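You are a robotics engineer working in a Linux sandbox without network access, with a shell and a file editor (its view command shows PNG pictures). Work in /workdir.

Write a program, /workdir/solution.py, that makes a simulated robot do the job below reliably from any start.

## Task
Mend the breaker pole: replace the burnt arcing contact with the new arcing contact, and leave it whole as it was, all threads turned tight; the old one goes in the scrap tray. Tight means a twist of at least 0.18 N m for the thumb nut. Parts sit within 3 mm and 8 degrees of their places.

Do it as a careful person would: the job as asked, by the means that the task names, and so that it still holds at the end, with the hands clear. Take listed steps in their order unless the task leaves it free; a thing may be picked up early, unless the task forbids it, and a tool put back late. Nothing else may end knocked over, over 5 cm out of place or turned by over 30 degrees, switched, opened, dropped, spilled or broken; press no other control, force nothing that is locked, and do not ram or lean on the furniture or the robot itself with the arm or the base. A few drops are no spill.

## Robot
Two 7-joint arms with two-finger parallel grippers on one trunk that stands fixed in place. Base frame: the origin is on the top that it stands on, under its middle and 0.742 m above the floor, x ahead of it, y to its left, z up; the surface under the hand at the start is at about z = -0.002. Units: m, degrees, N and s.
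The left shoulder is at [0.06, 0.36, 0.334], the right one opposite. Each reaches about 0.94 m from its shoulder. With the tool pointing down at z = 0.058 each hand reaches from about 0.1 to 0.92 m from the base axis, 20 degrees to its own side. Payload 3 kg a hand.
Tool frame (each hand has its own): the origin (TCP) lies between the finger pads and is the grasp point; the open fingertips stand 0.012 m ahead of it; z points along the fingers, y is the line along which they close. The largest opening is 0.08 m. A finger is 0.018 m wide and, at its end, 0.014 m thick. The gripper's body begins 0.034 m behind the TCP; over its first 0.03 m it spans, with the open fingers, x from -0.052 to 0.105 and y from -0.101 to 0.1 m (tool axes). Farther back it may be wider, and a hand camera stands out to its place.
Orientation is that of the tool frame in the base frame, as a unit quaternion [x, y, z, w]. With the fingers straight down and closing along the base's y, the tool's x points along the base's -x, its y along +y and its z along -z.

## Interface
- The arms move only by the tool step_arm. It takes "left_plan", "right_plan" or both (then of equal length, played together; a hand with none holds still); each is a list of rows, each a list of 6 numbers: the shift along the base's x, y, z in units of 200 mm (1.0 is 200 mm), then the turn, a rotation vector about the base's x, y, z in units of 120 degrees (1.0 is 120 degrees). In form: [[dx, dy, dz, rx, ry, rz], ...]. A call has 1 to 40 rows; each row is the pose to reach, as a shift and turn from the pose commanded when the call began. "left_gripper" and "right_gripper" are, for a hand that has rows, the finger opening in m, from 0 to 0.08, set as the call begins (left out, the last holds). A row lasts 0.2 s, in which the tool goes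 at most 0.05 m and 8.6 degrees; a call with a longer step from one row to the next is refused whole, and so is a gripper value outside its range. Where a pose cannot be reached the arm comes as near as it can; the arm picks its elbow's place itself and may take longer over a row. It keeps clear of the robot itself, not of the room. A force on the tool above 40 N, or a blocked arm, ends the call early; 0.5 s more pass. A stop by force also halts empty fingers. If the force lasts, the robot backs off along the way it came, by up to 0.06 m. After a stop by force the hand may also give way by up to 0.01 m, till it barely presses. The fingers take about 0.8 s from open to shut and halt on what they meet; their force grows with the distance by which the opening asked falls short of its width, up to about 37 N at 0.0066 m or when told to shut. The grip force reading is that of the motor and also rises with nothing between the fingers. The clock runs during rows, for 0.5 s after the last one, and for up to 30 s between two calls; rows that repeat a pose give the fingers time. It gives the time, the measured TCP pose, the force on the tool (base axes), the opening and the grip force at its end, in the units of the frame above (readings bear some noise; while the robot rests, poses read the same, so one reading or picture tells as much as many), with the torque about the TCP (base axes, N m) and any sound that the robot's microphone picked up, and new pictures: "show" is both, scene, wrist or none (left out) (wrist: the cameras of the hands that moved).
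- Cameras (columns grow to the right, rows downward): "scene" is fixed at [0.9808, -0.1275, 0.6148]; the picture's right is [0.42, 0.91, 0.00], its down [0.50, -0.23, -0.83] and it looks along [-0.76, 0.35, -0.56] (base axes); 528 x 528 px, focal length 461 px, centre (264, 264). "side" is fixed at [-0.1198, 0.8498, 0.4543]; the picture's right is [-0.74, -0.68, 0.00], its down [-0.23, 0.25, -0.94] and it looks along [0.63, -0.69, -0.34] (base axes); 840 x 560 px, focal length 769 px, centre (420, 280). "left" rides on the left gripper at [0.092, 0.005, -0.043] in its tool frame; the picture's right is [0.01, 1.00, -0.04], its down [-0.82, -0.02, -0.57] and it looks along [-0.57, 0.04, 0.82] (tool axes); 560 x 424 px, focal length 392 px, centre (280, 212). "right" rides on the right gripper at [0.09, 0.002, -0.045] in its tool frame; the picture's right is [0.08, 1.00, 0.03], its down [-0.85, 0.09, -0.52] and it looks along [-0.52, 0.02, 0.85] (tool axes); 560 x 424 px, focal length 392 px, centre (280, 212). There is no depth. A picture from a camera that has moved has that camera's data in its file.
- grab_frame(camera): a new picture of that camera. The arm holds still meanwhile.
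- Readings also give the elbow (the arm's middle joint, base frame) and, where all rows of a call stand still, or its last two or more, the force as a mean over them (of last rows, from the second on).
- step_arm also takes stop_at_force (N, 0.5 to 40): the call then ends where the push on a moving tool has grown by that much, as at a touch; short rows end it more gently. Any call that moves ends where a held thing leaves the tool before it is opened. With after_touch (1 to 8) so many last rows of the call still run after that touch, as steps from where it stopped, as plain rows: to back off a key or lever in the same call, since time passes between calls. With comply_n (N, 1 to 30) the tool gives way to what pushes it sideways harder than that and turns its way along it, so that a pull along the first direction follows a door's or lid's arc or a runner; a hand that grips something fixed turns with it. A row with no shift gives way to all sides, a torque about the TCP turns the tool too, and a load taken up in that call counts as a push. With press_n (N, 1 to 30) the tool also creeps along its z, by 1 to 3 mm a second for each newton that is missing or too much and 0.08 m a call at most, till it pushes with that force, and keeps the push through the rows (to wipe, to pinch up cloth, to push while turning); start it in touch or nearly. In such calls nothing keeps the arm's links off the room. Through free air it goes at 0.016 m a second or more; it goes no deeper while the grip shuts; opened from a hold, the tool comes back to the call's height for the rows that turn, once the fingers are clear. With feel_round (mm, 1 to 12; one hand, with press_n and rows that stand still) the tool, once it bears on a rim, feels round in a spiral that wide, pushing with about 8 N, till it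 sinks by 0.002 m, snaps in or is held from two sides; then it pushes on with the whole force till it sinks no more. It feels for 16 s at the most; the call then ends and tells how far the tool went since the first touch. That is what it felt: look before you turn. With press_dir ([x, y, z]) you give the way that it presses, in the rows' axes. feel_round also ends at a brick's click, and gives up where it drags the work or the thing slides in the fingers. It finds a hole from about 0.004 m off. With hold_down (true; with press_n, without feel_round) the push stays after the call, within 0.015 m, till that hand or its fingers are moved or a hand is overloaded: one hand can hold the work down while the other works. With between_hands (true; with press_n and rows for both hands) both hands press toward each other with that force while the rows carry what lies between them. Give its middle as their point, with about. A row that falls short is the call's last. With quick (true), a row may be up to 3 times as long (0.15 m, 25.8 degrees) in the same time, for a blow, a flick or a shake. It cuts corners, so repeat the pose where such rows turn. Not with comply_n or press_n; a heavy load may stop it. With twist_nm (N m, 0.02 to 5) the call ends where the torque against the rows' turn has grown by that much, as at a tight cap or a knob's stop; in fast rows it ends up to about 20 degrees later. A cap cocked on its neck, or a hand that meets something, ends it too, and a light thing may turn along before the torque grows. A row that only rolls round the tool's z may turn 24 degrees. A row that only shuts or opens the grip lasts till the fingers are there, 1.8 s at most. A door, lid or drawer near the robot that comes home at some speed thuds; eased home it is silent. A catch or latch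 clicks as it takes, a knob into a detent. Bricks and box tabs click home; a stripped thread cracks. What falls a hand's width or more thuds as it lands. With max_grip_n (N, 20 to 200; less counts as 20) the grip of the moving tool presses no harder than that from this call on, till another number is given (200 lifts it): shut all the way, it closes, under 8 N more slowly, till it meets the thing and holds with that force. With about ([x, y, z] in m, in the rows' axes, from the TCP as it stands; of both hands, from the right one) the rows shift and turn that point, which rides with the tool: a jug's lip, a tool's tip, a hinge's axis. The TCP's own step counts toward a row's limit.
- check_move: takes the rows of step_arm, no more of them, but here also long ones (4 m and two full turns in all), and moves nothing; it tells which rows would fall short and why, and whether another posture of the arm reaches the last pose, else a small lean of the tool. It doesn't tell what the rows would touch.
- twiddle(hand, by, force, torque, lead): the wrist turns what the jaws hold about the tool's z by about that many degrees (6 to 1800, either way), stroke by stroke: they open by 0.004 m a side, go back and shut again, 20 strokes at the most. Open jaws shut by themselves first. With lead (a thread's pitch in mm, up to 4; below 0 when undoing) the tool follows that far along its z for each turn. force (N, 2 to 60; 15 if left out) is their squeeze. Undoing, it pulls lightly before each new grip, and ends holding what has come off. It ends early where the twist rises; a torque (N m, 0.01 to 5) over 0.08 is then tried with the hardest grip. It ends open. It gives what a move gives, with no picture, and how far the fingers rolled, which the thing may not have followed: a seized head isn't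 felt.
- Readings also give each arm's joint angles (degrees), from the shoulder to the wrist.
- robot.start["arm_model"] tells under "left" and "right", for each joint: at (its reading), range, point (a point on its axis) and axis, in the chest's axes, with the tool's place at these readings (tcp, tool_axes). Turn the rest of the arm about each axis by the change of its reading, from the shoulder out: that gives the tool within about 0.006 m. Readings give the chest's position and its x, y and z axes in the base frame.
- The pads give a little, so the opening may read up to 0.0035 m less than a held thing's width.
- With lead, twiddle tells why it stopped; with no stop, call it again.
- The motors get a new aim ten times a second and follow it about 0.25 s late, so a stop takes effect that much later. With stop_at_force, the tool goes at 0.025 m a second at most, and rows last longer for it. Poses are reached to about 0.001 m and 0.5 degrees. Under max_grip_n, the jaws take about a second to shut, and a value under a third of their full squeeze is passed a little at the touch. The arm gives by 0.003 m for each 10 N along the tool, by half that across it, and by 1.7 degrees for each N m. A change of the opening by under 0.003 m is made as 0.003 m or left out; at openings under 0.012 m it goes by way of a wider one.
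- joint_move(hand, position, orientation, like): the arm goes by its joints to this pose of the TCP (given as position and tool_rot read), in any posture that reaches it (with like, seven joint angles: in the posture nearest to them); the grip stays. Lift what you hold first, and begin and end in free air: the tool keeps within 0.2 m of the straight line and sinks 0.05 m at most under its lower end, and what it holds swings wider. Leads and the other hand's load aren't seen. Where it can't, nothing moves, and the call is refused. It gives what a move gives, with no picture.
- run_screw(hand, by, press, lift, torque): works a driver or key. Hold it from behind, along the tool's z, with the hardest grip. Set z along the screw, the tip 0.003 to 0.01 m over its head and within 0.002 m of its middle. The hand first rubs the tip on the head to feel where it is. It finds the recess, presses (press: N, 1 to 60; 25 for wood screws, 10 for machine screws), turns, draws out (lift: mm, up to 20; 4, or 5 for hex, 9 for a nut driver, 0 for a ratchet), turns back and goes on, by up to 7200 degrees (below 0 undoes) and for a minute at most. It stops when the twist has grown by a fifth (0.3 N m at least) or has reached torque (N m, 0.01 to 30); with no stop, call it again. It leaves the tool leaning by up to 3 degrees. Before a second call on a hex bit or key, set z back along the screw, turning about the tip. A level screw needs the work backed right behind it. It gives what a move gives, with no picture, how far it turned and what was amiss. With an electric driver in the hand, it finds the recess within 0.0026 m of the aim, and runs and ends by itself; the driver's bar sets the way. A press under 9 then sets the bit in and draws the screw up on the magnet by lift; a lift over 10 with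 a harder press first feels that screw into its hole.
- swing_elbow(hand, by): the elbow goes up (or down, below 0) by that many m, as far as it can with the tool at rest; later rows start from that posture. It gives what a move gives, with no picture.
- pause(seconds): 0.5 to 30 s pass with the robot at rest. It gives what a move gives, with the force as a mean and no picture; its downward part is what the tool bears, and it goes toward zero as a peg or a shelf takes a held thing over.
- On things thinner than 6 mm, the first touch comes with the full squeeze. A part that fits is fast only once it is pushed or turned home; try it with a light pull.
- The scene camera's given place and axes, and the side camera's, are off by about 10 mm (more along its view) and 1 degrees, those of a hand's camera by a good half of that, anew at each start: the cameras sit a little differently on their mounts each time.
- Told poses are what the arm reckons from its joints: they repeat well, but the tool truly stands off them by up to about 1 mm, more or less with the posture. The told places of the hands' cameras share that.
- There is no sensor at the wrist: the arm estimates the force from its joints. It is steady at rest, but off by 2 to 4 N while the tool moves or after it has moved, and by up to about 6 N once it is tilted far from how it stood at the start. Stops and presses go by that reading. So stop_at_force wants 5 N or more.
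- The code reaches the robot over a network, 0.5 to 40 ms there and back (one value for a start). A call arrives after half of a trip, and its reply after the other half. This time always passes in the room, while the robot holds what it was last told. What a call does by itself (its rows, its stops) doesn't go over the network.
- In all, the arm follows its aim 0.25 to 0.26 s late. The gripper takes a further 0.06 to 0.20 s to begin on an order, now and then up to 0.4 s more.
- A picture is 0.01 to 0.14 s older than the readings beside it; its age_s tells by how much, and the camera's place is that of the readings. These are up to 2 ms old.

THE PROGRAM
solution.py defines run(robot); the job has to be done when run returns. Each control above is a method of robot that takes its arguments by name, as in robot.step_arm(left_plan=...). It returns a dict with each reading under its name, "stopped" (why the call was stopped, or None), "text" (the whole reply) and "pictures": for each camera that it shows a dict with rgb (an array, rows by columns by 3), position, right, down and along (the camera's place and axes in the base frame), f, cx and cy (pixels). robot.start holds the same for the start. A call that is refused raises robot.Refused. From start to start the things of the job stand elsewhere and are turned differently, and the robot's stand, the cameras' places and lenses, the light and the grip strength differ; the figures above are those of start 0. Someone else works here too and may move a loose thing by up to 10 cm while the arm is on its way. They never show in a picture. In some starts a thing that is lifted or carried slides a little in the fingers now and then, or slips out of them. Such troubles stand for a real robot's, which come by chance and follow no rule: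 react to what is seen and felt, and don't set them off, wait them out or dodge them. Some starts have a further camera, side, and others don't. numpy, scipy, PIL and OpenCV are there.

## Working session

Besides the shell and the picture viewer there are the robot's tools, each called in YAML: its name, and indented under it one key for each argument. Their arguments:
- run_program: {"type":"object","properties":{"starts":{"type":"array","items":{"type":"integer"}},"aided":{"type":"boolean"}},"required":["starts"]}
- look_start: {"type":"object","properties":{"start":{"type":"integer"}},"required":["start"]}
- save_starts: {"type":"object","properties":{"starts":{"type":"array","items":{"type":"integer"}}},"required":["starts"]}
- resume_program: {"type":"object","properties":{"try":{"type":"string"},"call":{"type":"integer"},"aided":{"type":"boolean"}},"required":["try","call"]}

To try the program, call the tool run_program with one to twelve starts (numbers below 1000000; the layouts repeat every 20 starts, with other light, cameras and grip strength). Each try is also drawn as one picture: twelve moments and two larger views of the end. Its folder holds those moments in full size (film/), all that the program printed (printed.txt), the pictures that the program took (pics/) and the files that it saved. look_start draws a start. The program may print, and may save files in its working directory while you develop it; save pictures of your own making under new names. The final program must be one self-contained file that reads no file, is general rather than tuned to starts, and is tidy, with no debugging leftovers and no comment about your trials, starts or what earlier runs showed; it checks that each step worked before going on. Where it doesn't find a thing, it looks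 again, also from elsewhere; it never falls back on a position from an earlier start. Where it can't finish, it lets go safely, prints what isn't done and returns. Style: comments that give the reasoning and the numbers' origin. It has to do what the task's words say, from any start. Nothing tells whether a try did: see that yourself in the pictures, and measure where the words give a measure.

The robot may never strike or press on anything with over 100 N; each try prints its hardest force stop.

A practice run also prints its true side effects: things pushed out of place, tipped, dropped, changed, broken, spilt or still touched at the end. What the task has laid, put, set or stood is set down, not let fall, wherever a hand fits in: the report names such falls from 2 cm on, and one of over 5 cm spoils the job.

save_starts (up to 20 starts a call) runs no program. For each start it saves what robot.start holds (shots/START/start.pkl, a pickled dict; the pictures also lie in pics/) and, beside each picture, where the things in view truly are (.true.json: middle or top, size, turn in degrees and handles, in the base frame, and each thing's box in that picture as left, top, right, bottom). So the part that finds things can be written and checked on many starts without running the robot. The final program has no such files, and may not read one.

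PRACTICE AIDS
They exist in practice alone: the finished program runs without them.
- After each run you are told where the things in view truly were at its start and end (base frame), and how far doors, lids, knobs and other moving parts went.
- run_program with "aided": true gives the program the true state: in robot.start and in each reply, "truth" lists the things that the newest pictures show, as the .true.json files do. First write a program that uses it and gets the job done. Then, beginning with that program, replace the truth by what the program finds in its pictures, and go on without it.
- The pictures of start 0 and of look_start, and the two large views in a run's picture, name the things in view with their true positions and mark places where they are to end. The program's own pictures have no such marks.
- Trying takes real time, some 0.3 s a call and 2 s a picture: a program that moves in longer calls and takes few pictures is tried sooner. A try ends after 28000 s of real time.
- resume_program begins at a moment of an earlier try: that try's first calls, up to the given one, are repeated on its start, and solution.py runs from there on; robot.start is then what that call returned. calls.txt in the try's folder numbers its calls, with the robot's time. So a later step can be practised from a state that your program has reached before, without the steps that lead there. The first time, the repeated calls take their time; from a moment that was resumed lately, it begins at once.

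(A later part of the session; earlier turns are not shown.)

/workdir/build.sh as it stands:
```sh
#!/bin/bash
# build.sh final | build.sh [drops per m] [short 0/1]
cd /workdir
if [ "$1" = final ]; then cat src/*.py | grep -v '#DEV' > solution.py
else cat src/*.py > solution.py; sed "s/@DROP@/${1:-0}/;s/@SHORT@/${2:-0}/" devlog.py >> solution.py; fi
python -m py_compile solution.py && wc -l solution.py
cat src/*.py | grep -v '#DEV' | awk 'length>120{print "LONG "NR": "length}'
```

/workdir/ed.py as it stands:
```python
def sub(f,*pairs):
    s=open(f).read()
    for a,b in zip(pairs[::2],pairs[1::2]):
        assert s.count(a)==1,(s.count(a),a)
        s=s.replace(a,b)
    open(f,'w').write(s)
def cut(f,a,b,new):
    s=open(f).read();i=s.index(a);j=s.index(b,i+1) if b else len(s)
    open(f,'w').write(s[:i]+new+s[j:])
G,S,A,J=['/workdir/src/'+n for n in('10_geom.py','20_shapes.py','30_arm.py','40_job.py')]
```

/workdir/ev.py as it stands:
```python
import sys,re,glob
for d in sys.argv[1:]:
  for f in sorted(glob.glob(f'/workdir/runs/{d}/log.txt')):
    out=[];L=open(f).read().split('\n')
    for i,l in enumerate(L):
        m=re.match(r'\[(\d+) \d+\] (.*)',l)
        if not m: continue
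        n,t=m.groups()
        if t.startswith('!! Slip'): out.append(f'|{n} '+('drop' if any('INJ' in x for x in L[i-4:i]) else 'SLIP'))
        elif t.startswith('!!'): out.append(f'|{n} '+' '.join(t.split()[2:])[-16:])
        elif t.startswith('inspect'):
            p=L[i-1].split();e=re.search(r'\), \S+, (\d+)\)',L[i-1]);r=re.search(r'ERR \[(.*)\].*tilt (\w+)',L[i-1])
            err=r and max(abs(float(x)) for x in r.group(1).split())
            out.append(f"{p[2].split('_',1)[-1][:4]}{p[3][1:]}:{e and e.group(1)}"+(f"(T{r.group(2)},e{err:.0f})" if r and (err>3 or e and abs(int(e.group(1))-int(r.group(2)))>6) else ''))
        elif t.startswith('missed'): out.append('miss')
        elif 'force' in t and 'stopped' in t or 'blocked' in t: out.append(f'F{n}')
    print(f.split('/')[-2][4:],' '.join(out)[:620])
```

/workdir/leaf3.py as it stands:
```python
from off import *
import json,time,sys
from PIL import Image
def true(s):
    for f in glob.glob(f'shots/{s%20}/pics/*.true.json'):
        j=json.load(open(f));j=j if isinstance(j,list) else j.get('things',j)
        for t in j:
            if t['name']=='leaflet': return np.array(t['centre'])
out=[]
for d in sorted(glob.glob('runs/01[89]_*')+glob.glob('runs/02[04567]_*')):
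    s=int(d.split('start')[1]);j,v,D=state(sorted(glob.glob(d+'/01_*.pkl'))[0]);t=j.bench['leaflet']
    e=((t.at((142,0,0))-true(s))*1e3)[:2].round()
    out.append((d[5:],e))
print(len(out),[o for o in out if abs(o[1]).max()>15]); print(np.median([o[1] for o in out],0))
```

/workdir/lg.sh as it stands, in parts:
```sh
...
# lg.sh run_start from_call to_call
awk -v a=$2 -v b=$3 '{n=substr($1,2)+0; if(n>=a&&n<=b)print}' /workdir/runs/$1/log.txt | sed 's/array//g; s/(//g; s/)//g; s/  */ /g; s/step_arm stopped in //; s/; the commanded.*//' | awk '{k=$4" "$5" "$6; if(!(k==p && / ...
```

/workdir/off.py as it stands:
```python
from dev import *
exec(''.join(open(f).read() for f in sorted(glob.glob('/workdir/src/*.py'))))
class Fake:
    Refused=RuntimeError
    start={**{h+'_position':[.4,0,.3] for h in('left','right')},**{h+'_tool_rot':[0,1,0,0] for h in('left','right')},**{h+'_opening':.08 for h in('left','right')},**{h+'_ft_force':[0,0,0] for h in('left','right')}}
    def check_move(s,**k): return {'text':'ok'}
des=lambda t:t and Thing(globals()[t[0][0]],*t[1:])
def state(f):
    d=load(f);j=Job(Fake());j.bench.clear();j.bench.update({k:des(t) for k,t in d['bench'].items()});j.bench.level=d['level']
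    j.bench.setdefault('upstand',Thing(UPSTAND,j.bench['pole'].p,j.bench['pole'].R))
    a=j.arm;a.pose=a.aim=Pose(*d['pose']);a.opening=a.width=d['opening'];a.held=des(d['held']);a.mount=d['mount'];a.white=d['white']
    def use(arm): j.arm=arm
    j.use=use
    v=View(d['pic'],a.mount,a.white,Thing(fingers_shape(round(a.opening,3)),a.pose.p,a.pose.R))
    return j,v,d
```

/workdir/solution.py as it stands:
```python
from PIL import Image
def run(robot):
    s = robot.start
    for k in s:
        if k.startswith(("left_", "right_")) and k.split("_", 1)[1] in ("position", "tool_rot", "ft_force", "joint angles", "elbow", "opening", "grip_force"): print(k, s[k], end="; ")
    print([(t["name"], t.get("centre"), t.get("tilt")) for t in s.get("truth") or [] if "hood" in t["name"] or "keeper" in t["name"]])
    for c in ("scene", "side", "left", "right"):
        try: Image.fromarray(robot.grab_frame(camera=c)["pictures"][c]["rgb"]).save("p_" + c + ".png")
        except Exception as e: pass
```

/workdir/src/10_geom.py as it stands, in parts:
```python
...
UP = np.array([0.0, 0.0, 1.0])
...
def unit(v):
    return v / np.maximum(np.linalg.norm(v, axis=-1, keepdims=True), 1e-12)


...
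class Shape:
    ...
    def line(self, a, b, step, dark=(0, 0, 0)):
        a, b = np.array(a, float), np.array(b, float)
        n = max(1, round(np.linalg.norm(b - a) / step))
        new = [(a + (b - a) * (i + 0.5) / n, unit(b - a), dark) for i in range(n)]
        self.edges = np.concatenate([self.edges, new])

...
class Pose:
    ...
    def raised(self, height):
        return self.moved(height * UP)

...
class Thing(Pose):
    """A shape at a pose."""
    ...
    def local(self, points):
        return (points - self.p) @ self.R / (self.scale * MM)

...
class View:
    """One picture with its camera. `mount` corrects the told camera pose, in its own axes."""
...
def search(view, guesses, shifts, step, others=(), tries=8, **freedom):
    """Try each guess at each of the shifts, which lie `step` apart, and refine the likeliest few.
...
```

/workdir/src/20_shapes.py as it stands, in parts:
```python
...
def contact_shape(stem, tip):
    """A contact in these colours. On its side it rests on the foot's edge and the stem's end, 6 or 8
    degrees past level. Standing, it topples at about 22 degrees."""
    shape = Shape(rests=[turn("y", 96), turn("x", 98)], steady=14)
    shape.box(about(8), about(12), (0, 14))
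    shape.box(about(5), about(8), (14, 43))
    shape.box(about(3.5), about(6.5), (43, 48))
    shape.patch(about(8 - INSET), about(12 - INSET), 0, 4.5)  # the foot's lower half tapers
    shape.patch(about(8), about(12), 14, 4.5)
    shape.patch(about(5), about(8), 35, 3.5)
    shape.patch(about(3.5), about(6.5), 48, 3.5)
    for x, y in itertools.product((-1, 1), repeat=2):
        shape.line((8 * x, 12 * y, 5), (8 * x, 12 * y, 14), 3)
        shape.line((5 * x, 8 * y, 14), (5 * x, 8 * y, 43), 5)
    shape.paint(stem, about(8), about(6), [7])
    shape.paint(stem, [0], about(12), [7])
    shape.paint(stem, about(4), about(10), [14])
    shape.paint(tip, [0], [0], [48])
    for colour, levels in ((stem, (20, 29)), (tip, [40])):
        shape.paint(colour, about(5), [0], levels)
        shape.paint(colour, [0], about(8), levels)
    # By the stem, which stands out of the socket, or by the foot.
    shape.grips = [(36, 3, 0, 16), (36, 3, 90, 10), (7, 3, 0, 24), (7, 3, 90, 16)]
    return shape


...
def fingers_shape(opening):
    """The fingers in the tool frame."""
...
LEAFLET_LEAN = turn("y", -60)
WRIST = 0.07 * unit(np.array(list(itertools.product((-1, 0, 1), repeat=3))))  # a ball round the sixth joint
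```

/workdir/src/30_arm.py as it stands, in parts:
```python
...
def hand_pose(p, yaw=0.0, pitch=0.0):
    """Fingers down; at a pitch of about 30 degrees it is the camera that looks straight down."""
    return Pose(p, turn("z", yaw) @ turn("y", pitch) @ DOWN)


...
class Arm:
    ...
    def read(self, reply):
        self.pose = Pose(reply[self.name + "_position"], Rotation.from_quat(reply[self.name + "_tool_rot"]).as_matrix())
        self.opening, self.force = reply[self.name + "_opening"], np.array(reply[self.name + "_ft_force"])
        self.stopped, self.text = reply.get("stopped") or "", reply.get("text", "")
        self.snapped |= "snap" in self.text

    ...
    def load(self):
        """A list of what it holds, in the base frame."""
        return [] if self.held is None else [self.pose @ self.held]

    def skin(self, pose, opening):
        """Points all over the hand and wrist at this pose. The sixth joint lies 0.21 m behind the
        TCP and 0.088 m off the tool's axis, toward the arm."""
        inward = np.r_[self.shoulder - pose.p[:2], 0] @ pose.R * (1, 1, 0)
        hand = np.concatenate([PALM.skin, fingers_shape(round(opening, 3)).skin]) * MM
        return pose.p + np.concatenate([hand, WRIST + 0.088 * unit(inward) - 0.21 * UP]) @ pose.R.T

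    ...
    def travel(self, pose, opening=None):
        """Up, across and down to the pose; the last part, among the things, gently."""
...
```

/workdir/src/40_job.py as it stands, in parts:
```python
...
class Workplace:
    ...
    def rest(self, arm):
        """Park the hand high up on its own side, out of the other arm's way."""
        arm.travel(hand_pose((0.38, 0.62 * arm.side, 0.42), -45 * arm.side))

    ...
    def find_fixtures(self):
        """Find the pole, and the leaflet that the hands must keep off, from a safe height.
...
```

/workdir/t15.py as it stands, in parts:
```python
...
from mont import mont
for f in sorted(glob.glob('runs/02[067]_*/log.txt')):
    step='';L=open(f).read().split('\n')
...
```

```bash
cd /workdir && sed -i 's/about(8 - INSET), about(12 - INSET)/about(6.8), about(10.8)/' src/20_shapes.py && cat > t17.py <<'E'
from off import *
import json,time,sys
from PIL import Image
exec(open('leaf3.py').read().split('out=[]')[0])
for d in sys.argv[1:]:
    s=int(d.split('start')[1]);j=Job(Fake());fs=iter(sorted(glob.glob(d+'/pics/*right.json'))[1:]);cur=[]
    def look():
        f=next(fs);p=json.load(open(f));p['rgb']=np.array(Image.open(f[:-5]+'.png').convert('RGB'))
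        return View(p,np.zeros(6),np.ones(3),Thing(fingers_shape(.08),cur[-1].p,cur[-1].R))
    j.arm.look=look;j.arm.travel=cur.append;t=time.process_time();V=j.find_fixtures()
    P=state(sorted(glob.glob(d+'/01_*.pkl'))[0])[0].bench['pole']
    print(s,len(V),((j.bench['leaflet'].at((142,0,0))-true(s))*1e3)[:2].round(),((j.bench['pole'].p-P.p)*1e3)[:2].round(),'%.0fs'%(time.process_time()-t),end=' | ',flush=True)
E
(python t17.py runs/026_* > v/a.txt & python t17.py runs/027_* > v/b.txt; wait; cat v/a.txt v/b.txt)
cat src/*.py | grep -v '#DEV' > solution.py; cat >> solution.py <<'E'

def run(robot):
    job = Job(robot)
    a = job.left
    def show(r=None):
        r = r or robot.pause(seconds=0.5)
        print(r["clock"], r["left_position"], r["left_joint angles"], r["left_elbow"], [l for l in r["text"].split("\n") if not l.startswith(("left_", "right_", "chest", "clock", "hardest"))])
    a.line(a.aim.raised(0.3)); show()
    a.travel(hand_pose((0.5, 0.36, 0.45))); show()
    try:
        r = robot.joint_move(hand="left", position=a.pose.p.tolist(), orientation=Rotation.from_matrix(a.pose.R).as_quat().tolist(), like=[0, 0, 0, 120, 0, 60, 0]); show(r); a.read(r); a.aim = a.pose
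    except robot.Refused as e: print("refused", e)
    job.rest(a); show()
    a.travel(hand_pose((0.48, 0.43, 0.2), 3, -45)); show()
    job.rest(a); show()
    r = robot.swing_elbow(hand="left", by=0.3); show(r); a.read(r); a.aim = a.pose
E
```

```text
24 3 [-24. -13.] [-5. -4.] 11s | 25 3 [-11.   7.] [1. 4.] 13s | 27 3 [-20.   1.] [4. 1.] 11s | 28 3 [-28.  35.] [-1.  7.] 11s | 31 3 [-20.  -4.] [ 2. -3.] 11s | 32 3 [-24.  -2.] [-7. -4.] 12s | 33 3 [-21.   9.] [-2.  2.] 11s | 36 3 [-25.   5.] [-3.  5.] 11s | 40 3 [-25. -10.] [-6. -7.] 11s | 41 3 [-11.  -7.] [11.  1.] 12s | 42 3 [-24.   6.] [-2.  2.] 11s | 57 3 [-16.   7.] [ 6. -5.] 11s | 43 3 [-28.  -0.] [-1.  4.] 11s | 44 3 [-25. -17.] [-3. -7.] 12s | 45 3 [-34.  -0.] [-7. -2.] 12s | 46 3 [-19.  -9.] [ 6. -9.] 10s | 47 3 [-15.   5.] [-2.  0.] 12s | 48 3 [-20.   4.] [-6. -1.] 11s | 49 3 [-18.  -1.] [-1. -2.] 12s | 50 3 [-11.  -5.] [ 7. -6.] 12s | 51 3 [-25.   1.] [1. 4.] 12s | 52 3 [-32. -13.] [-9. -8.] 11s | 53 3 [-24.   6.] [-3.  4.] 12s | 54 3 [-24.   4.] [-7.  7.] 10s | 
```

resume_program:
  try: "027_start45"
  call: 604

```text
start 45: the program ran to its end; ended at 1033 s after 20 calls; force stops 0; side effects: none; picture: runs/031_start45/film.png
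truly, at the start (base frame, m): arcing contact middle [0.344, 0.3, 0.02], turned 63.0 degrees; arc hood middle [0.337, 0.021, 0.078], turned -93.0 degrees; thumb nut middle [0.341, 0.089, 0.062], turned -15.0 degrees; thumb nut middle [0.334, -0.047, 0.061], turned 67.0 degrees; pole scrap top [0.327, -0.251, 0.0], turned -109.0 degrees; leaflet middle [0.588, 0.045, 0.123], turned -96.0 degrees; scrap tray middle [0.327, -0.251, 0.012], turned -109.0 degrees
truly, at the end (base frame, m): arc hood middle [0.338, 0.021, 0.078], turned -93.0 degrees; thumb nut middle [0.548, 0.429, 0.004], turned -75.0 degrees; thumb nut middle [0.334, -0.047, 0.061], turned -43.0 degrees; burnt arcing contact middle [0.327, -0.252, 0.024], turned -109.0 degrees; pole scrap top [0.327, -0.251, 0.0], turned -109.0 degrees
1005.7 [0.5481, 0.4288, 0.4026] [-128.0, -37.0, 106.9, 85.8, 6.4, 118.7, -43.7] [0.2512, 0.2441, 0.572] ['stops so far: 4']
1010.6 [0.4998, 0.3603, 0.4504] [-69.9, -41.8, 51.8, 121.8, 31.4, 87.8, -28.0] [0.0619, 0.1761, 0.6038] ['stops so far: 4']
1013.3 [0.4998, 0.3604, 0.4502] [-0.2, -21.6, 0.3, 123.8, -0.3, 78.1, 0.1] [0.0199, 0.3589, 0.6579] ['stops so far: 4']
1019.1 [0.3801, 0.6194, 0.4203] [-3.9, -30.7, -28.9, 131.8, -14.8, 76.5, -70.6] [-0.0421, 0.3932, 0.643] ['stops so far: 4']
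1026.0 [0.4783, 0.4306, 0.2005] [65.5, -12.1, -76.8, 172.2, 5.0, -32.7, -17.9] [0.113, 0.437, 0.6471] ['stops so far: 4']
1032.0 [0.3816, 0.6203, 0.4191] [-2.9, -31.5, -30.4, 132.3, -14.3, 75.3, -71.0] [-0.0461, 0.3959, 0.6409] ['stops so far: 4']
1033.0 [0.3817, 0.6201, 0.4189] [-13.5, -28.9, -21.9, 132.6, -9.2, 74.1, -75.6] [-0.03, 0.3701, 0.6479] ['left hand out of reach, approached as far as the arm can: row 1', 'stops so far: 4']
```

```bash
cd /workdir && python - <<'E'
from ed import *
sub(A,'''        TCP and 0.088 m off the tool's axis, toward the arm."""
        inward = np.r_[self.shoulder - pose.p[:2], 0] @ pose.R * (1, 1, 0)
''','''        TCP and 0.088 m off the tool's axis, toward the arm; the forearm bulges out 0.13 m along it."""
        inward = unit(np.r_[self.shoulder - pose.p[:2], 0] @ pose.R * (1, 1, 0))
        wrist = [BALL + 0.088 * inward - 0.21 * UP + side * np.cross(inward, UP) for side in (-0.06, 0, 0.06)]
''','''np.concatenate([hand, WRIST + 0.088 * unit(inward) - 0.21 * UP])''','np.concatenate([hand, *wrist])')
sub(S,'WRIST = 0.07','BALL = 0.07','# a ball round the sixth joint','# as thick as the wrist')
E
cat t7.py; (timeout 550 python t7.py 3 "new contact" "hood" > v/a.txt & timeout 550 python t7.py 3 "right nut" keeper > v/b.txt; wait; cat v/a.txt v/b.txt | cut -c1-150 | tail -70)
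```

```text
from off import *
import sys
rng=np.random.default_rng(int(sys.argv[1]))
def trial(j,name):
    t0=time.time();x=j.bench[name];print(name[:5],(x.middle[:2]*1e3).round(),round(x.tilt),end=': ');j.shunned=[]
    for step in range(5):
        w=x.tilt<25 and j.plan(name,[(0,j.seat(name))])
        if w: print('SEAT',end='');break
        j.shunned.append(x.middle)
        w=j.plan(name,j.free_spots(name))
        if not w: print('NONE',[k for k,t in j.bench.items() if k!=name and t.over(x.skin,.025).max()>0],end='');break
        x=w[1]@squared(w[0].inverse@j.bench[name])
        print('%s %d/%d>%d(%d,%d)'%(j.arm.name[0],180-w[0].tilt,180-w[1].tilt,round(x.tilt),*(x.middle[:2]*1e3)),end=' ')
        if x.tilt<x.shape.steady+1: x=laid(x.shape,turn('z',x.yaw),x.scale).moved(np.r_[x.p[:2],j.bench.level])
        if 100<x.tilt<115: x=laid(x.shape,spin(unit(np.cross(x.R[:,2],UP))*np.radians(x.tilt-90))@x.R,x.scale).moved(np.r_[x.p[:2],j.bench.level])
        j.bench[name]=x
    print(' %.0fs'%(time.time()-t0),flush=True)
for f in ['runs/018_start2/19_new_contact.pkl','runs/018_start17/30_new_contact.pkl'][int(sys.argv[1])%2:][:1]:
  j,v,d=state(f);c=j.bench['new contact'];j.bench['new contact']=des(d['thing']);trial(j,'new contact');j.bench['new contact']=c
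  for name in sys.argv[2:]:
    t=j.bench[name]
    for rest in t.shape.rests[1:]:
      for k in range(2):
        while True:
            p=j.bench['pole'].p+np.r_[rng.uniform(-.14,.14,2),0]
            x=laid(t.shape,turn('z',rng.uniform(0,360))@rest,t.scale).moved(p)
            if j.bench.over(x.skin+1e-4*UP,0.001,[name]).max()<0: break
        j.bench[name]=x;trial(j,name)
    j.bench[name]=t
new c [295. 230.] 96: r 20/19>96(450,-370) r 47/34>14(550,-370) SEAT 4s
new c [446. -32.] 96: l 20/19>96(400,-319) l 20/62>14(200,-69) SEAT 4s
new c [313. 167.] 96: NONE ['pole', 'hood'] 2s
new c [421. 189.] 98: r 0/0>98(400,-370) r 46/36>14(500,-370) SEAT 5s
new c [442. 206.] 98: l 0/0>98(349,-320) r 46/37>14(399,-419) SEAT 4s
hood [280. 169.] 90: NONE ['pole'] 3s
hood [265.  94.] 90: r 0/61>28(400,-420) SEAT 4s
hood [277. 103.] 180: r 46/25>108(499,-420) r 19/42>28(400,-419) SEAT 7s
hood [278. 175.] 180: r 0/0>180(450,-420) r 46/25>108(550,-419) r 46/15>28(500,-319) SEAT 10s
new c [295. 230.] 96: r 20/19>96(450,-370) r 47/34>14(550,-370) SEAT 4s
right [254.  26.] 40: r 0/39>0(450,-370) SEAT 5s
right [446. -32.] 40: l 20/19>0(400,-370) SEAT 3s
right [335. -15.] 90: r 20/50>20(450,-370) SEAT 3s
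right [313. 167.] 90: NONE ['pole', 'hood'] 3s
right [291. 192.] 180: NONE ['pole', 'hood'] 5s
right [421. 189.] 180: NONE ['pole'] 7s
keepe [442. 206.] 90: r 20/20>90(499,-370) r 19/42>28(399,-419) SEAT 3s
keepe [388. 218.] 90: l 35/27>28(400,-369) SEAT 2s
keepe [450. 181.] 90: NONE ['pole', 'leaflet'] 2s
keepe [333. -16.] 90: r 0/61>28(400,-370) SEAT 3s
```

```bash
cd /workdir && sed -i "s#glob.glob('/workdir/src/\*.py')#glob.glob(__import__('os').environ.get('SRC','/workdir/src')+'/*.py')#" off.py && (SRC=v/src_027 timeout 550 python t7.py 3 "new contact" "hood" > v/a.txt & SRC=v/src_027 timeout 550 python t7.py 3 "right nut" keeper > v/b.txt; wait; cat v/a.txt v/b.txt | cut -c1-150 | grep -E "313. 167|280. 169|291. 192|421. 189|450. 181")
```

```text
new c [313. 167.] 96: NONE ['pole', 'hood'] 2s
new c [421. 189.] 98: r 0/0>98(400,-370) r 46/36>14(500,-370) SEAT 4s
hood [280. 169.] 90: NONE ['pole'] 3s
right [313. 167.] 90: NONE ['pole', 'hood'] 2s
right [291. 192.] 180: NONE ['pole', 'hood'] 4s
right [421. 189.] 180: NONE ['pole'] 5s
keepe [450. 181.] 90: NONE ['pole', 'leaflet'] 1s
```

```bash
cd /workdir && ./build.sh 0 0
```

```text
1757 solution.py
```

run_program:
  starts: [55,56,58,59,60,61,62,63,64,65,66,67]
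  aided: false

```text
start 55: the program ran to its end; ended at 1119 s after 711 calls; force stops 0; side effects: none; picture: runs/032_start55/film.png
truly, at the start (base frame, m): arcing contact middle [0.243, 0.155, 0.014], turned -62.0 degrees; arc hood middle [0.383, -0.013, 0.07], turned -89.0 degrees; thumb nut middle [0.382, 0.053, 0.053], turned -89.0 degrees; thumb nut middle [0.384, -0.079, 0.055], turned 89.0 degrees; pole scrap top [0.389, -0.28, -0.006], turned -90.0 degrees; leaflet middle [0.608, 0.067, 0.124], turned -81.0 degrees; scrap tray middle [0.389, -0.28, 0.006], turned -90.0 degrees
truly, at the end (base frame, m): arcing contact middle [0.383, -0.013, 0.048], turned -90.0 degrees; arc hood middle [0.384, -0.013, 0.07], turned -89.0 degrees; thumb nut middle [0.382, 0.053, 0.053], turned -109.0 degrees; thumb nut middle [0.384, -0.079, 0.053], turned -59.0 degrees; burnt arcing contact middle [0.387, -0.28, 0.018], turned -89.0 degrees; pole scrap top [0.389, -0.28, -0.006], turned -90.0 degrees
calls 711 clock 1118 pics 51 real 1271 cpu 56

start 56: the program ran to its end; ended at 1305 s after 826 calls; force stops 0; side effects: none; picture: runs/032_start56/film.png
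truly, at the start (base frame, m): arcing contact middle [0.467, 0.236, 0.015], turned 161.0 degrees; arc hood middle [0.37, 0.181, 0.074], turned -85.0 degrees; thumb nut middle [0.364, 0.249, 0.058], turned -53.0 degrees; thumb nut middle [0.376, 0.113, 0.057], turned 157.0 degrees; pole scrap top [0.33, 0.016, -0.005], turned -35.0 degrees; leaflet middle [0.64, 0.146, 0.13], turned -91.0 degrees; scrap tray middle [0.33, 0.016, 0.006], turned -35.0 degrees
truly, at the end (base frame, m): arcing contact middle [0.37, 0.182, 0.052], turned 95.0 degrees; arc hood middle [0.37, 0.182, 0.074], turned -85.0 degrees; thumb nut middle [0.364, 0.249, 0.057], turned -94.0 degrees; thumb nut middle [0.376, 0.113, 0.057], turned -172.0 degrees; burnt arcing contact middle [0.331, 0.018, 0.019], turned -79.0 degrees; pole scrap top [0.33, 0.016, -0.005], turned -35.0 degrees
calls 826 clock 1305 pics 68 real 1426 cpu 76

start 58: the program ran to its end; ended at 1250 s after 761 calls; force stops 0; side effects: none; picture: runs/032_start58/film.png
truly, at the start (base frame, m): arcing contact middle [0.223, 0.096, 0.017], turned -35.0 degrees; arc hood middle [0.365, 0.085, 0.076], turned -87.0 degrees; thumb nut middle [0.36, 0.154, 0.061], turned -114.0 degrees; thumb nut middle [0.369, 0.016, 0.059], turned 115.0 degrees; pole scrap top [0.405, -0.173, -0.003], turned -99.0 degrees; leaflet middle [0.595, 0.202, 0.126], turned -101.0 degrees; scrap tray middle [0.405, -0.173, 0.009], turned -99.0 degrees
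truly, at the end (base frame, m): arcing contact middle [0.364, 0.085, 0.054], turned -87.0 degrees; arc hood middle [0.365, 0.085, 0.076], turned -87.0 degrees; thumb nut middle [0.36, 0.154, 0.059], turned -72.0 degrees; thumb nut middle [0.369, 0.016, 0.059], turned -52.0 degrees; burnt arcing contact middle [0.405, -0.172, 0.021], turned -99.0 degrees; pole scrap top [0.405, -0.173, -0.003], turned -99.0 degrees
calls 761 clock 1250 pics 47 real 1423 cpu 51

start 59: the program ran to its end; ended at 1279 s after 767 calls; force stops 0; side effects: none; picture: runs/032_start59/film.png
truly, at the start (base frame, m): arcing contact middle [0.357, 0.135, 0.021], turned -176.0 degrees; arc hood middle [0.309, -0.016, 0.078], turned -89.0 degrees; thumb nut middle [0.308, 0.051, 0.063], turned -131.0 degrees; thumb nut middle [0.31, -0.084, 0.061], turned -89.0 degrees; pole scrap top [0.358, -0.277, 0.001], turned -86.0 degrees; leaflet middle [0.543, -0.091, 0.125], turned -75.0 degrees; scrap tray middle [0.358, -0.277, 0.012], turned -86.0 degrees
truly, at the end (base frame, m): arc hood middle [0.309, -0.016, 0.078], turned -89.0 degrees; thumb nut middle [0.308, 0.051, 0.061], turned -98.0 degrees; thumb nut middle [0.31, -0.084, 0.061], turned -70.0 degrees; burnt arcing contact middle [0.359, -0.277, 0.025], turned -86.0 degrees; pole scrap top [0.358, -0.277, 0.001], turned -86.0 degrees
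calls 767 clock 1279 pics 47 real 1432 cpu 49

start 60: the program ran to its end; ended at 1255 s after 787 calls; force stops 1, the hardest at 40 N; side effects: none; picture: runs/032_start60/film.png
truly, at the start (base frame, m): arcing contact middle [0.266, 0.347, 0.022], turned 10.0 degrees; arc hood middle [0.341, 0.145, 0.079], turned -88.0 degrees; thumb nut middle [0.339, 0.212, 0.062], turned -88.0 degrees; thumb nut middle [0.344, 0.078, 0.062], turned -88.0 degrees; pole scrap top [0.372, -0.115, 0.002], turned -105.0 degrees; leaflet middle [0.625, 0.045, 0.124], turned -80.0 degrees; scrap tray middle [0.372, -0.115, 0.013], turned -105.0 degrees
truly, at the end (base frame, m): arcing contact middle [0.341, 0.146, 0.057], turned -88.0 degrees; arc hood middle [0.342, 0.145, 0.079], turned -88.0 degrees; thumb nut middle [0.339, 0.212, 0.062], turned -111.0 degrees; thumb nut middle [0.344, 0.078, 0.062], turned -87.0 degrees; burnt arcing contact middle [0.371, -0.113, 0.025], turned -104.0 degrees; pole scrap top [0.372, -0.115, 0.002], turned -105.0 degrees
calls 787 clock 1255 pics 51 real 1419 cpu 51

start 61: the program ran to its end; ended at 1241 s after 737 calls; force stops 1, the hardest at 47 N; side effects: none; picture: runs/032_start61/film.png
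truly, at the start (base frame, m): arcing contact middle [0.267, 0.182, 0.023], turned -28.0 degrees; arc hood middle [0.27, -0.001, 0.086], turned -83.0 degrees; thumb nut middle [0.261, 0.072, 0.069], turned 65.0 degrees; thumb nut middle [0.278, -0.074, 0.067], turned -83.0 degrees; pole scrap top [0.335, -0.281, 0.001], turned -87.0 degrees; leaflet middle [0.537, -0.021, 0.123], turned -67.0 degrees
truly, at the end (base frame, m): arcing contact middle [0.27, -0.001, 0.062], turned -83.0 degrees; arc hood middle [0.269, -0.001, 0.086], turned -83.0 degrees; thumb nut middle [0.261, 0.072, 0.067], turned -80.0 degrees; thumb nut middle [0.278, -0.074, 0.067], turned -79.0 degrees; burnt arcing contact middle [0.335, -0.281, 0.027], turned -87.0 degrees; pole scrap top [0.335, -0.281, 0.001], turned -87.0 degrees
calls 737 clock 1241 pics 55 real 1380 cpu 80

start 62: the program ran to its end; ended at 1195 s after 706 calls; force stops 1, the hardest at 50 N; side effects: none; picture: runs/032_start62/film.png
truly, at the start (base frame, m): arcing contact middle [0.327, 0.151, 0.013], turned 95.0 degrees; arc hood middle [0.27, -0.042, 0.069], turned -96.0 degrees; thumb nut middle [0.276, 0.023, 0.053], turned -5.0 degrees; thumb nut middle [0.263, -0.108, 0.054], turned -124.0 degrees; pole scrap top [0.276, -0.296, -0.006], turned -92.0 degrees; leaflet middle [0.537, -0.102, 0.13], turned -102.0 degrees; scrap tray middle [0.276, -0.296, 0.006], turned -92.0 degrees
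truly, at the end (base frame, m): arcing contact middle [0.269, -0.042, 0.048], turned 84.0 degrees; arc hood middle [0.269, -0.042, 0.069], turned -96.0 degrees; thumb nut middle [0.276, 0.023, 0.053], turned -106.0 degrees; thumb nut middle [0.263, -0.108, 0.053], turned -100.0 degrees; burnt arcing contact middle [0.289, -0.27, 0.017], turned -135.0 degrees; pole scrap top [0.276, -0.296, -0.006], turned -92.0 degrees
calls 706 clock 1195 pics 47 real 1352 cpu 48

start 63: the program ran to its end; ended at 1101 s after 681 calls; force stops 0; side effects: none; picture: runs/032_start63/film.png
truly, at the start (base frame, m): arcing contact middle [0.334, 0.329, 0.016], turned -150.0 degrees; arc hood middle [0.358, 0.011, 0.073], turned -94.0 degrees; thumb nut middle [0.362, 0.078, 0.057], turned -94.0 degrees; thumb nut middle [0.353, -0.056, 0.057], turned -94.0 degrees; pole scrap top [0.348, -0.266, -0.004], turned -83.0 degrees; leaflet middle [0.626, -0.086, 0.122], turned -88.0 degrees; scrap tray middle [0.348, -0.266, 0.008], turned -83.0 degrees
truly, at the end (base frame, m): arcing contact middle [0.358, 0.011, 0.052], turned 86.0 degrees; arc hood middle [0.357, 0.011, 0.073], turned -94.0 degrees; thumb nut middle [0.362, 0.078, 0.057], turned -98.0 degrees; thumb nut middle [0.353, -0.056, 0.057], turned -86.0 degrees; burnt arcing contact middle [0.349, -0.266, 0.02], turned -83.0 degrees; pole scrap top [0.348, -0.266, -0.004], turned -83.0 degrees
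calls 681 clock 1101 pics 47 real 1227 cpu 51

start 64: the program ran to its end; ended at 1201 s after 711 calls; force stops 1, the hardest at 42 N; side effects: none; picture: runs/032_start64/film.png
truly, at the start (base frame, m): arcing contact middle [0.209, 0.163, 0.015], turned -78.0 degrees; arc hood middle [0.37, 0.065, 0.074], turned -85.0 degrees; thumb nut middle [0.364, 0.133, 0.059], turned -176.0 degrees; thumb nut middle [0.376, -0.004, 0.057], turned -85.0 degrees; pole scrap top [0.442, -0.185, -0.005], turned -98.0 degrees; leaflet middle [0.569, 0.179, 0.118], turned -66.0 degrees; scrap tray middle [0.442, -0.185, 0.007], turned -98.0 degrees
truly, at the end (base frame, m): arcing contact middle [0.37, 0.065, 0.052], turned -85.0 degrees; arc hood middle [0.37, 0.065, 0.074], turned -85.0 degrees; thumb nut middle [0.364, 0.133, 0.057], turned -67.0 degrees; thumb nut middle [0.376, -0.004, 0.057], turned -66.0 degrees; burnt arcing contact middle [0.44, -0.186, 0.019], turned -99.0 degrees; pole scrap top [0.442, -0.185, -0.005], turned -98.0 degrees
calls 711 clock 1201 pics 47 real 1345 cpu 51

start 65: the program ran to its end; ended at 1083 s after 658 calls; force stops 0; side effects: none; picture: runs/032_start65/film.png
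truly, at the start (base frame, m): arcing contact middle [0.344, 0.3, 0.02], turned 63.0 degrees; arc hood middle [0.337, 0.021, 0.078], turned -93.0 degrees; thumb nut middle [0.341, 0.089, 0.062], turned -15.0 degrees; thumb nut middle [0.334, -0.047, 0.061], turned 67.0 degrees; pole scrap top [0.327, -0.251, 0.0], turned -109.0 degrees; leaflet middle [0.588, 0.045, 0.123], turned -96.0 degrees; scrap tray middle [0.327, -0.251, 0.012], turned -109.0 degrees
truly, at the end (base frame, m): arcing contact middle [0.337, 0.021, 0.056], turned 87.0 degrees; arc hood middle [0.337, 0.021, 0.078], turned -93.0 degrees; thumb nut middle [0.341, 0.089, 0.061], turned -83.0 degrees; thumb nut middle [0.334, -0.047, 0.061], turned -4.0 degrees; burnt arcing contact middle [0.327, -0.253, 0.024], turned -109.0 degrees; pole scrap top [0.327, -0.251, 0.0], turned -109.0 degrees
calls 658 clock 1083 pics 47 real 1250 cpu 48

start 66: the program ran to its end; ended at 1206 s after 708 calls; force stops 0; side effects: none; picture: runs/032_start66/film.png
truly, at the start (base frame, m): arcing contact middle [0.359, 0.158, 0.016], turned -137.0 degrees; arc hood middle [0.261, 0.009, 0.076], turned -94.0 degrees; thumb nut middle [0.265, 0.079, 0.059], turned 45.0 degrees; thumb nut middle [0.256, -0.062, 0.059], turned 104.0 degrees; pole scrap top [0.293, -0.25, -0.005], turned -105.0 degrees; leaflet middle [0.493, 0.076, 0.124], turned -93.0 degrees; scrap tray middle [0.293, -0.25, 0.007], turned -105.0 degrees
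truly, at the end (base frame, m): arcing contact middle [0.26, 0.009, 0.054], turned 86.0 degrees; arc hood middle [0.261, 0.009, 0.076], turned -94.0 degrees; thumb nut middle [0.265, 0.079, 0.059], turned -105.0 degrees; thumb nut middle [0.256, -0.062, 0.059], turned 10.0 degrees; burnt arcing contact middle [0.292, -0.251, 0.02], turned -115.0 degrees; pole scrap top [0.293, -0.25, -0.005], turned -105.0 degrees
calls 708 clock 1206 pics 47 real 1353 cpu 47

start 67: the program ran to its end; ended at 1438 s after 901 calls; force stops 0; side effects: none; picture: runs/032_start67/film.png
truly, at the start (base frame, m): arcing contact middle [0.236, 0.318, 0.017], turned 118.0 degrees; arc hood middle [0.298, -0.019, 0.074], turned -88.0 degrees; thumb nut middle [0.296, 0.048, 0.058], turned -88.0 degrees; thumb nut middle [0.301, -0.087, 0.058], turned -135.0 degrees; pole scrap top [0.353, -0.281, -0.003], turned -100.0 degrees; leaflet middle [0.554, 0.059, 0.12], turned -104.0 degrees; scrap tray middle [0.353, -0.281, 0.008], turned -100.0 degrees
truly, at the end (base frame, m): arcing contact middle [0.299, -0.019, 0.053], turned 92.0 degrees; arc hood middle [0.298, -0.019, 0.074], turned -88.0 degrees; thumb nut middle [0.296, 0.048, 0.058], turned -105.0 degrees; thumb nut middle [0.301, -0.087, 0.058], turned -103.0 degrees; burnt arcing contact middle [0.353, -0.283, 0.021], turned -100.0 degrees; pole scrap top [0.353, -0.281, -0.003], turned -100.0 degrees
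calls 901 clock 1438 pics 69 real 1550 cpu 71
```

```bash
cd /workdir; python ev.py '032_*' | cut -c1-300; for s in 60 61 62 64; do echo == $s; grep -E -B4 -A3 "passed its limit" runs/032_start$s/log.txt | sed 's/array//g; s/[()]//g; s/  */ /g; s/step_arm stopped in //' | cut -c1-130; grep -E ">>|passed its" runs/032_start$s/log.txt | grep -B1 "passed its" | head -1; done; grep -l leant runs/032_*/log.txt
```

```text
start55 miss |562 SLIP left.86:0
start56 |249 SLIP righ.94:0 |441 SLIP righ.97:180 |471 dn't close on it righ.99:180 righ.88:90 righ.97:0
start58 
start59 miss
start60 F314 |616 SLIP left.93:0
start61 F77 |377 SLIP keep.98:0 |438 SLIP hood.79:0
start62 miss F457
start63 
start64 F374
start65 miss
start66 
start67 |380 SLIP new_.95:98 new_.91:98 new_.98:0 miss |585 n't where it was righ.94:0 |614 SLIP righ.88:0
== 60
[305 515] strokes 43
[307 518] plan 0.1s right nut right 'take yaw 117 tilt 0', 'put', [ 410., -330., 14.], 117, 0, 0.016
[312 525] 05_held 0.95 [ 409.9, -330.6, 79. ], 116.8, 1 [ 0.79 -0.27 -0.76] 0.95 [ 0.79 -0.27 -0.76]
[312 525] bare 0
[314 532] row 14 right hand: the force on the tool passed its limit at 40 N the readings are from after the stop; the commanded po
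[314 532] down [ 0.36 0.05 -0.21]
[317 536] 06_right_nut 0.97 [ 410.2, -330.5, -2.2], 107.1, 0 
[317 536] >> take_off hood
[196 332] >> take_off right nut
== 61
[44 73] row 14 right hand: touch
[45 74] calibrate 2.9s right [ -0.13 0.16 -11.15] [0.51 0.41 0.37] [269.6 -0.75 -2.86] 6.82 1.0812 [0.96 1.02 1.02]
[77 131] row 13 left hand: the force on the tool passed its limit at 47 N the readings are from after the stop; the commanded pose
[78 132] calibrate 2.0s left [ 1.41 -0.17 -7.16] [-0.41 -0.14 -0.84] [269.55 -1.08 -3.34] 7.03 1.0864 [0.96 1.01 1.04]
[78 132] survey 25.3s 'leaflet', [455., -55., -3.], 23, '' 'tray', [ 335., -281., -3.], 3, '' 'new contact', [267., 181., -3.], 62
[78 132] >> take_off left nut
[77 131]     step_arm stopped in row 13 (left hand): the force on the tool passed its limit at 47 N (the readings are from after the stop); the commanded pose is now the measured one
== 62
[450 752] 28_held 0.98 [ 262.8, -107.7, 106.1], 84.5, 1 [ 0.52 -0.2 -0.66] 0.97 [ 0.52 -0.2 -0.66]
[450 752] pole [ 0.39 -0.46 -0. ] -0.1
[456 761] row 9 right hand: touch
[456 761] missed [-0.09 -0.03 7.3 ]
[457 764] step_arm the right tool went since the first touch: [0.0004, 0.0004, -0.0021] | stopped in row 2 right hand: the force o
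[457 764] insert [ 0.71 0.07 -3.1 ] 0.1
[526 887] twist 32 0
[529 893] row 8 right hand: the torque grew by the amount asked; the commanded pose is now the measured one
[435 729] >> put_on right nut
== 64
[370 631] 19_held 0.88 [371.5, 64.7, 82.9], 4.9, 4 [ 0.47 -0.31 -3.59] 0.87 [ 0.47 -0.31 -3.59]
[370 631] pole [ 0.12 -0.15 -0. ] -0.04
[373 639] row 18 right hand: touch
[373 639] insert [ 0.51 0.2 -0.4 ] 0.0
[374 640] row 5 right hand: the force on the tool passed its limit at 42 N the readings are from after the stop; the commanded pos
[374 640] press 0 [ 0.7 -0.3 -2.2] False
[378 644] 20_new_contact 1.00 [369.5, 64.4, 27. ], 2.6, 0 
[378 644] home [-0.08 0.03 -0.37] True
[359 614] >> put_on new contact
```

```bash
cd /workdir && python - <<'E'
import glob,re
n=0
for f in sorted(glob.glob('runs/0*/log.txt')):
    L=open(f).read().split('\n');step='';n+=1
    for i,l in enumerate(L):
        if '>> ' in l: step=l.split('>> ')[1].strip()
        m=re.search(r'row (\d+).*passed its limit at (\d+) N',l)
        if m:
            nx=' '.join(L[i+1].split()[:6])[:46]; pv=' '.join(L[i-1].split()[:3]+L[i-1].split()[-1:])[:30]
            print(f[5:-8].replace('start',''),l.split()[0],'r'+m.group(1),m.group(2)+'N',step,'<',pv,'>',nx)
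print(n)
E
```

```text
011_0 [571 r10 40N take_off right nut < [570 773] carry 0 > [571 776] carry z0.014 op 25.5
013_1 [77 r14 43N  < [45 71] calibrate 1.04] > [78 137] calibrate 3.2s left [
020_34 [193 r1 40N take_off left nut < [192 326] down 0.74] > [195 328] 03_left_nut 0.00 None
024_1 [492 r15 151N put_on new contact < [491 757] carry 0.3] > [492 761] !! Mishap the left
024_1 [500 r3 40N put_on new contact < [499 767] step_arm touch > [501 770] step_arm stopped in row
024_1 [964 r5 76N put_on left nut < [963 1480] carry 0.2] > [964 1482] !! Mishap the left
024_1 [967 r1 45N put_on left nut < [965 1482] plan 0.016) > [967 1484] carry z0.088 op 27.9
024_1 [982 r2 40N hunt left nut < [977 1494] >> nut > [982 1498] !! Mishap the left
024_1 [985 r2 40N hunt left nut < [982 1498] >> nut > [985 1500] !! Mishap the left
024_1 [988 r4 40N hunt left nut < [985 1500] >> nut > [988 1502] !! Mishap the left
024_1 [991 r3 40N hunt left nut < [988 1502] >> nut > [991 1504] !! Mishap the left
024_10 [395 r1 50N take_off hood < [394 694] down -0.44] > [397 698] >> hunt hood
024_9 [526 r15 174N hunt hood < [517 943] 43_hood wide > [526 962] !! Mishap the left
024_9 [661 r14 68N hunt hood < [654 1224] 67_hood wide > [661 1240] !! Mishap the left
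025_13 [511 r2 92N put_on keeper < [511 822] INJECTED 50.] > [511 824] carry z0.058 op 35.6
025_17 [454 r1 40N take_off right nut < [448 734] 24_right_nut 90 > [456 746] !! Mishap the fingers
025_2 [443 r2 42N put_on right nut < [442 760] missed 7.14] > [443 763] insert [-0.44 1.53 -2.46]
025_4 [670 r1 40N put_on hood < [669 1143] down -1.02] > [672 1147] >> hunt hood
027_44 [472 r18 53N take_off hood < [471 805] bare 0 > [473 811] step_arm stopped in row
027_44 [474 r2 87N take_off hood < [473 811] step_arm touch > [474 812] down [-0.41 -0.34 16.53]
027_54 [633 r1 40N put_on left nut < [628 1044] plan 0.016) > [633 1052] !! Mishap the left
027_54 [666 r3 40N put_on left nut < [658 1085] 35_left_nut 0) > [666 1096] !! Mishap the left
032_60 [314 r14 40N take_off right nut < [312 525] bare 0 > [314 532] down [ 0.36 0.05
032_61 [77 r13 47N  < [45 74] calibrate 1.02] > [78 132] calibrate 2.0s left [
032_62 [457 r2 50N put_on right nut < [456 761] missed ] > [457 764] insert [ 0.71 0.07
032_64 [374 r5 42N put_on new contact < [373 639] insert 0.0 > [374 640] press 0 [ 0.7
111
```

```bash
cd /workdir && cat > slips.py <<'E'
from off import *
import re
for f in sorted(glob.glob('runs/018_*/log.txt')+glob.glob('runs/02[067]_*/log.txt')+glob.glob('runs/03*/log.txt')):
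    L=open(f).read().split('\n');step=''
    for i,l in enumerate(L):
        if '>> ' in l and 'hunt' not in l: step=l.split('>> ')[1].strip()
        if '!! Slip' in l:
            ins=next((x for x in L[i:] if x.endswith('inspect')),None)
            last=next((x for x in L[i::-1] if re.search(r'\d\d_(?!held|tray)',x)),None)
            if not ins: continue
            j,v,d=state(f[:-7]+ins.split()[2]+'.pkl');t=des(d['thing']);P=j.bench['pole'];t0=des(state(f[:-7]+last.split()[2]+'.pkl')[2]['thing'])
            name=step.split(' ',1)[1]
            print(f[5:-8].replace('start',''),step,'from',P.local(t0.p).round().astype(int),'at',P.local(j.bench[name].p)[:2].round().astype(int),'to',t and P.local(t.p).round().astype(int),t and round(t.tilt),ins.split()[3])
E
python slips.py
```

```text
018_12 put_on right nut from [-131 -219    0] at [-132 -220] to [-133 -220    0] 0 0.90
018_17 put_on new contact from [-109  272    0] at [-62 154] to [-68 165   9] 96 0.94
018_2 put_on new contact from [ 39 204   0] at [ 39 205] to [ 24 190   9] 96 0.84
018_8 take_off hood from [ 0  0 50] at [-68  58] to [-47  69  27] 90 1.00
018_9 take_off hood from [ 0  0 50] at [-66 -61] to [-50 -59  27] 90 0.94
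020_21 take_off right nut from [  0 -68  57] at [ 194 -377] to [ 177 -349    0] 0 0.92
020_21 put_on new contact from [ 17 168   0] at [0 0] to [ 0  0 36] 0 0.99
020_22 take_off right nut from [  0 -68  58] at [ 15 337] to [ 15 298   0] 0 0.90
020_22 put_on hood from [-88 161   0] at [-88 161] to [-89 164   0] 0 0.75
020_26 take_off right nut from [  0 -68  58] at [  0 -68] to [  0 -68  62] 0 0.98
020_37 take_off keeper from [ 0  0 50] at [-107 -148] to [ -83 -116    0] 0 1.00
026_25 put_on left nut from [ 82 404   0] at [ 59 310] to [ 68 347   0] 0 0.86
026_41 take_off right nut from [  0 -68  57] at [ 197 -385] to [ 199 -390    0] 0 0.90
026_41 put_on hood from [ 80 271   0] at [ 80 271] to [ 96 278  25] 70 0.92
026_41 put_on hood from [ 54 208   0] at [ 54 208] to [ 52 207   0] 0 0.94
026_42 put_on left nut from [107 398   0] at [106 398] to [146 398  16] 180 0.93
026_42 put_on left nut from [128 491  14] at [240 514] to [253 450  16] 180 0.90
027_45 take_off left nut from [ 0 68 58] at [ 41 233] to [ 73 225  16] 180 0.95
027_46 put_on new contact from [ 86 150   0] at [ 73 128] to [ 71 151   9] 96 0.90
032_55 put_on left nut from [-188  -16    0] at [-188  -15] to [-189  -17    0] 0 0.86
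032_56 take_off right nut from [  0 -68  58] at [  35 -394] to [  36 -395    0] 0 0.94
032_56 put_on right nut from [  35 -394    0] at [  35 -394] to [  -2 -386   16] 180 0.97
032_60 put_on left nut from [ 79 244   0] at [ 33 142] to [ 49 176   0] 0 0.93
032_61 put_on keeper from [ 151 -297    0] at [ 31 -61] to [ 105 -123    0] 0 0.98
032_61 put_on hood from [ 73 216   0] at [ 73 216] to [ 73 213   0] 0 0.79
032_67 put_on new contact from [-49 343   0] at [-50 342] to [-63 358  14] 98 0.95
032_67 put_on right nut from [ 155 -401    0] at [ 155 -401] to [ 156 -402    0] 0 0.88
```

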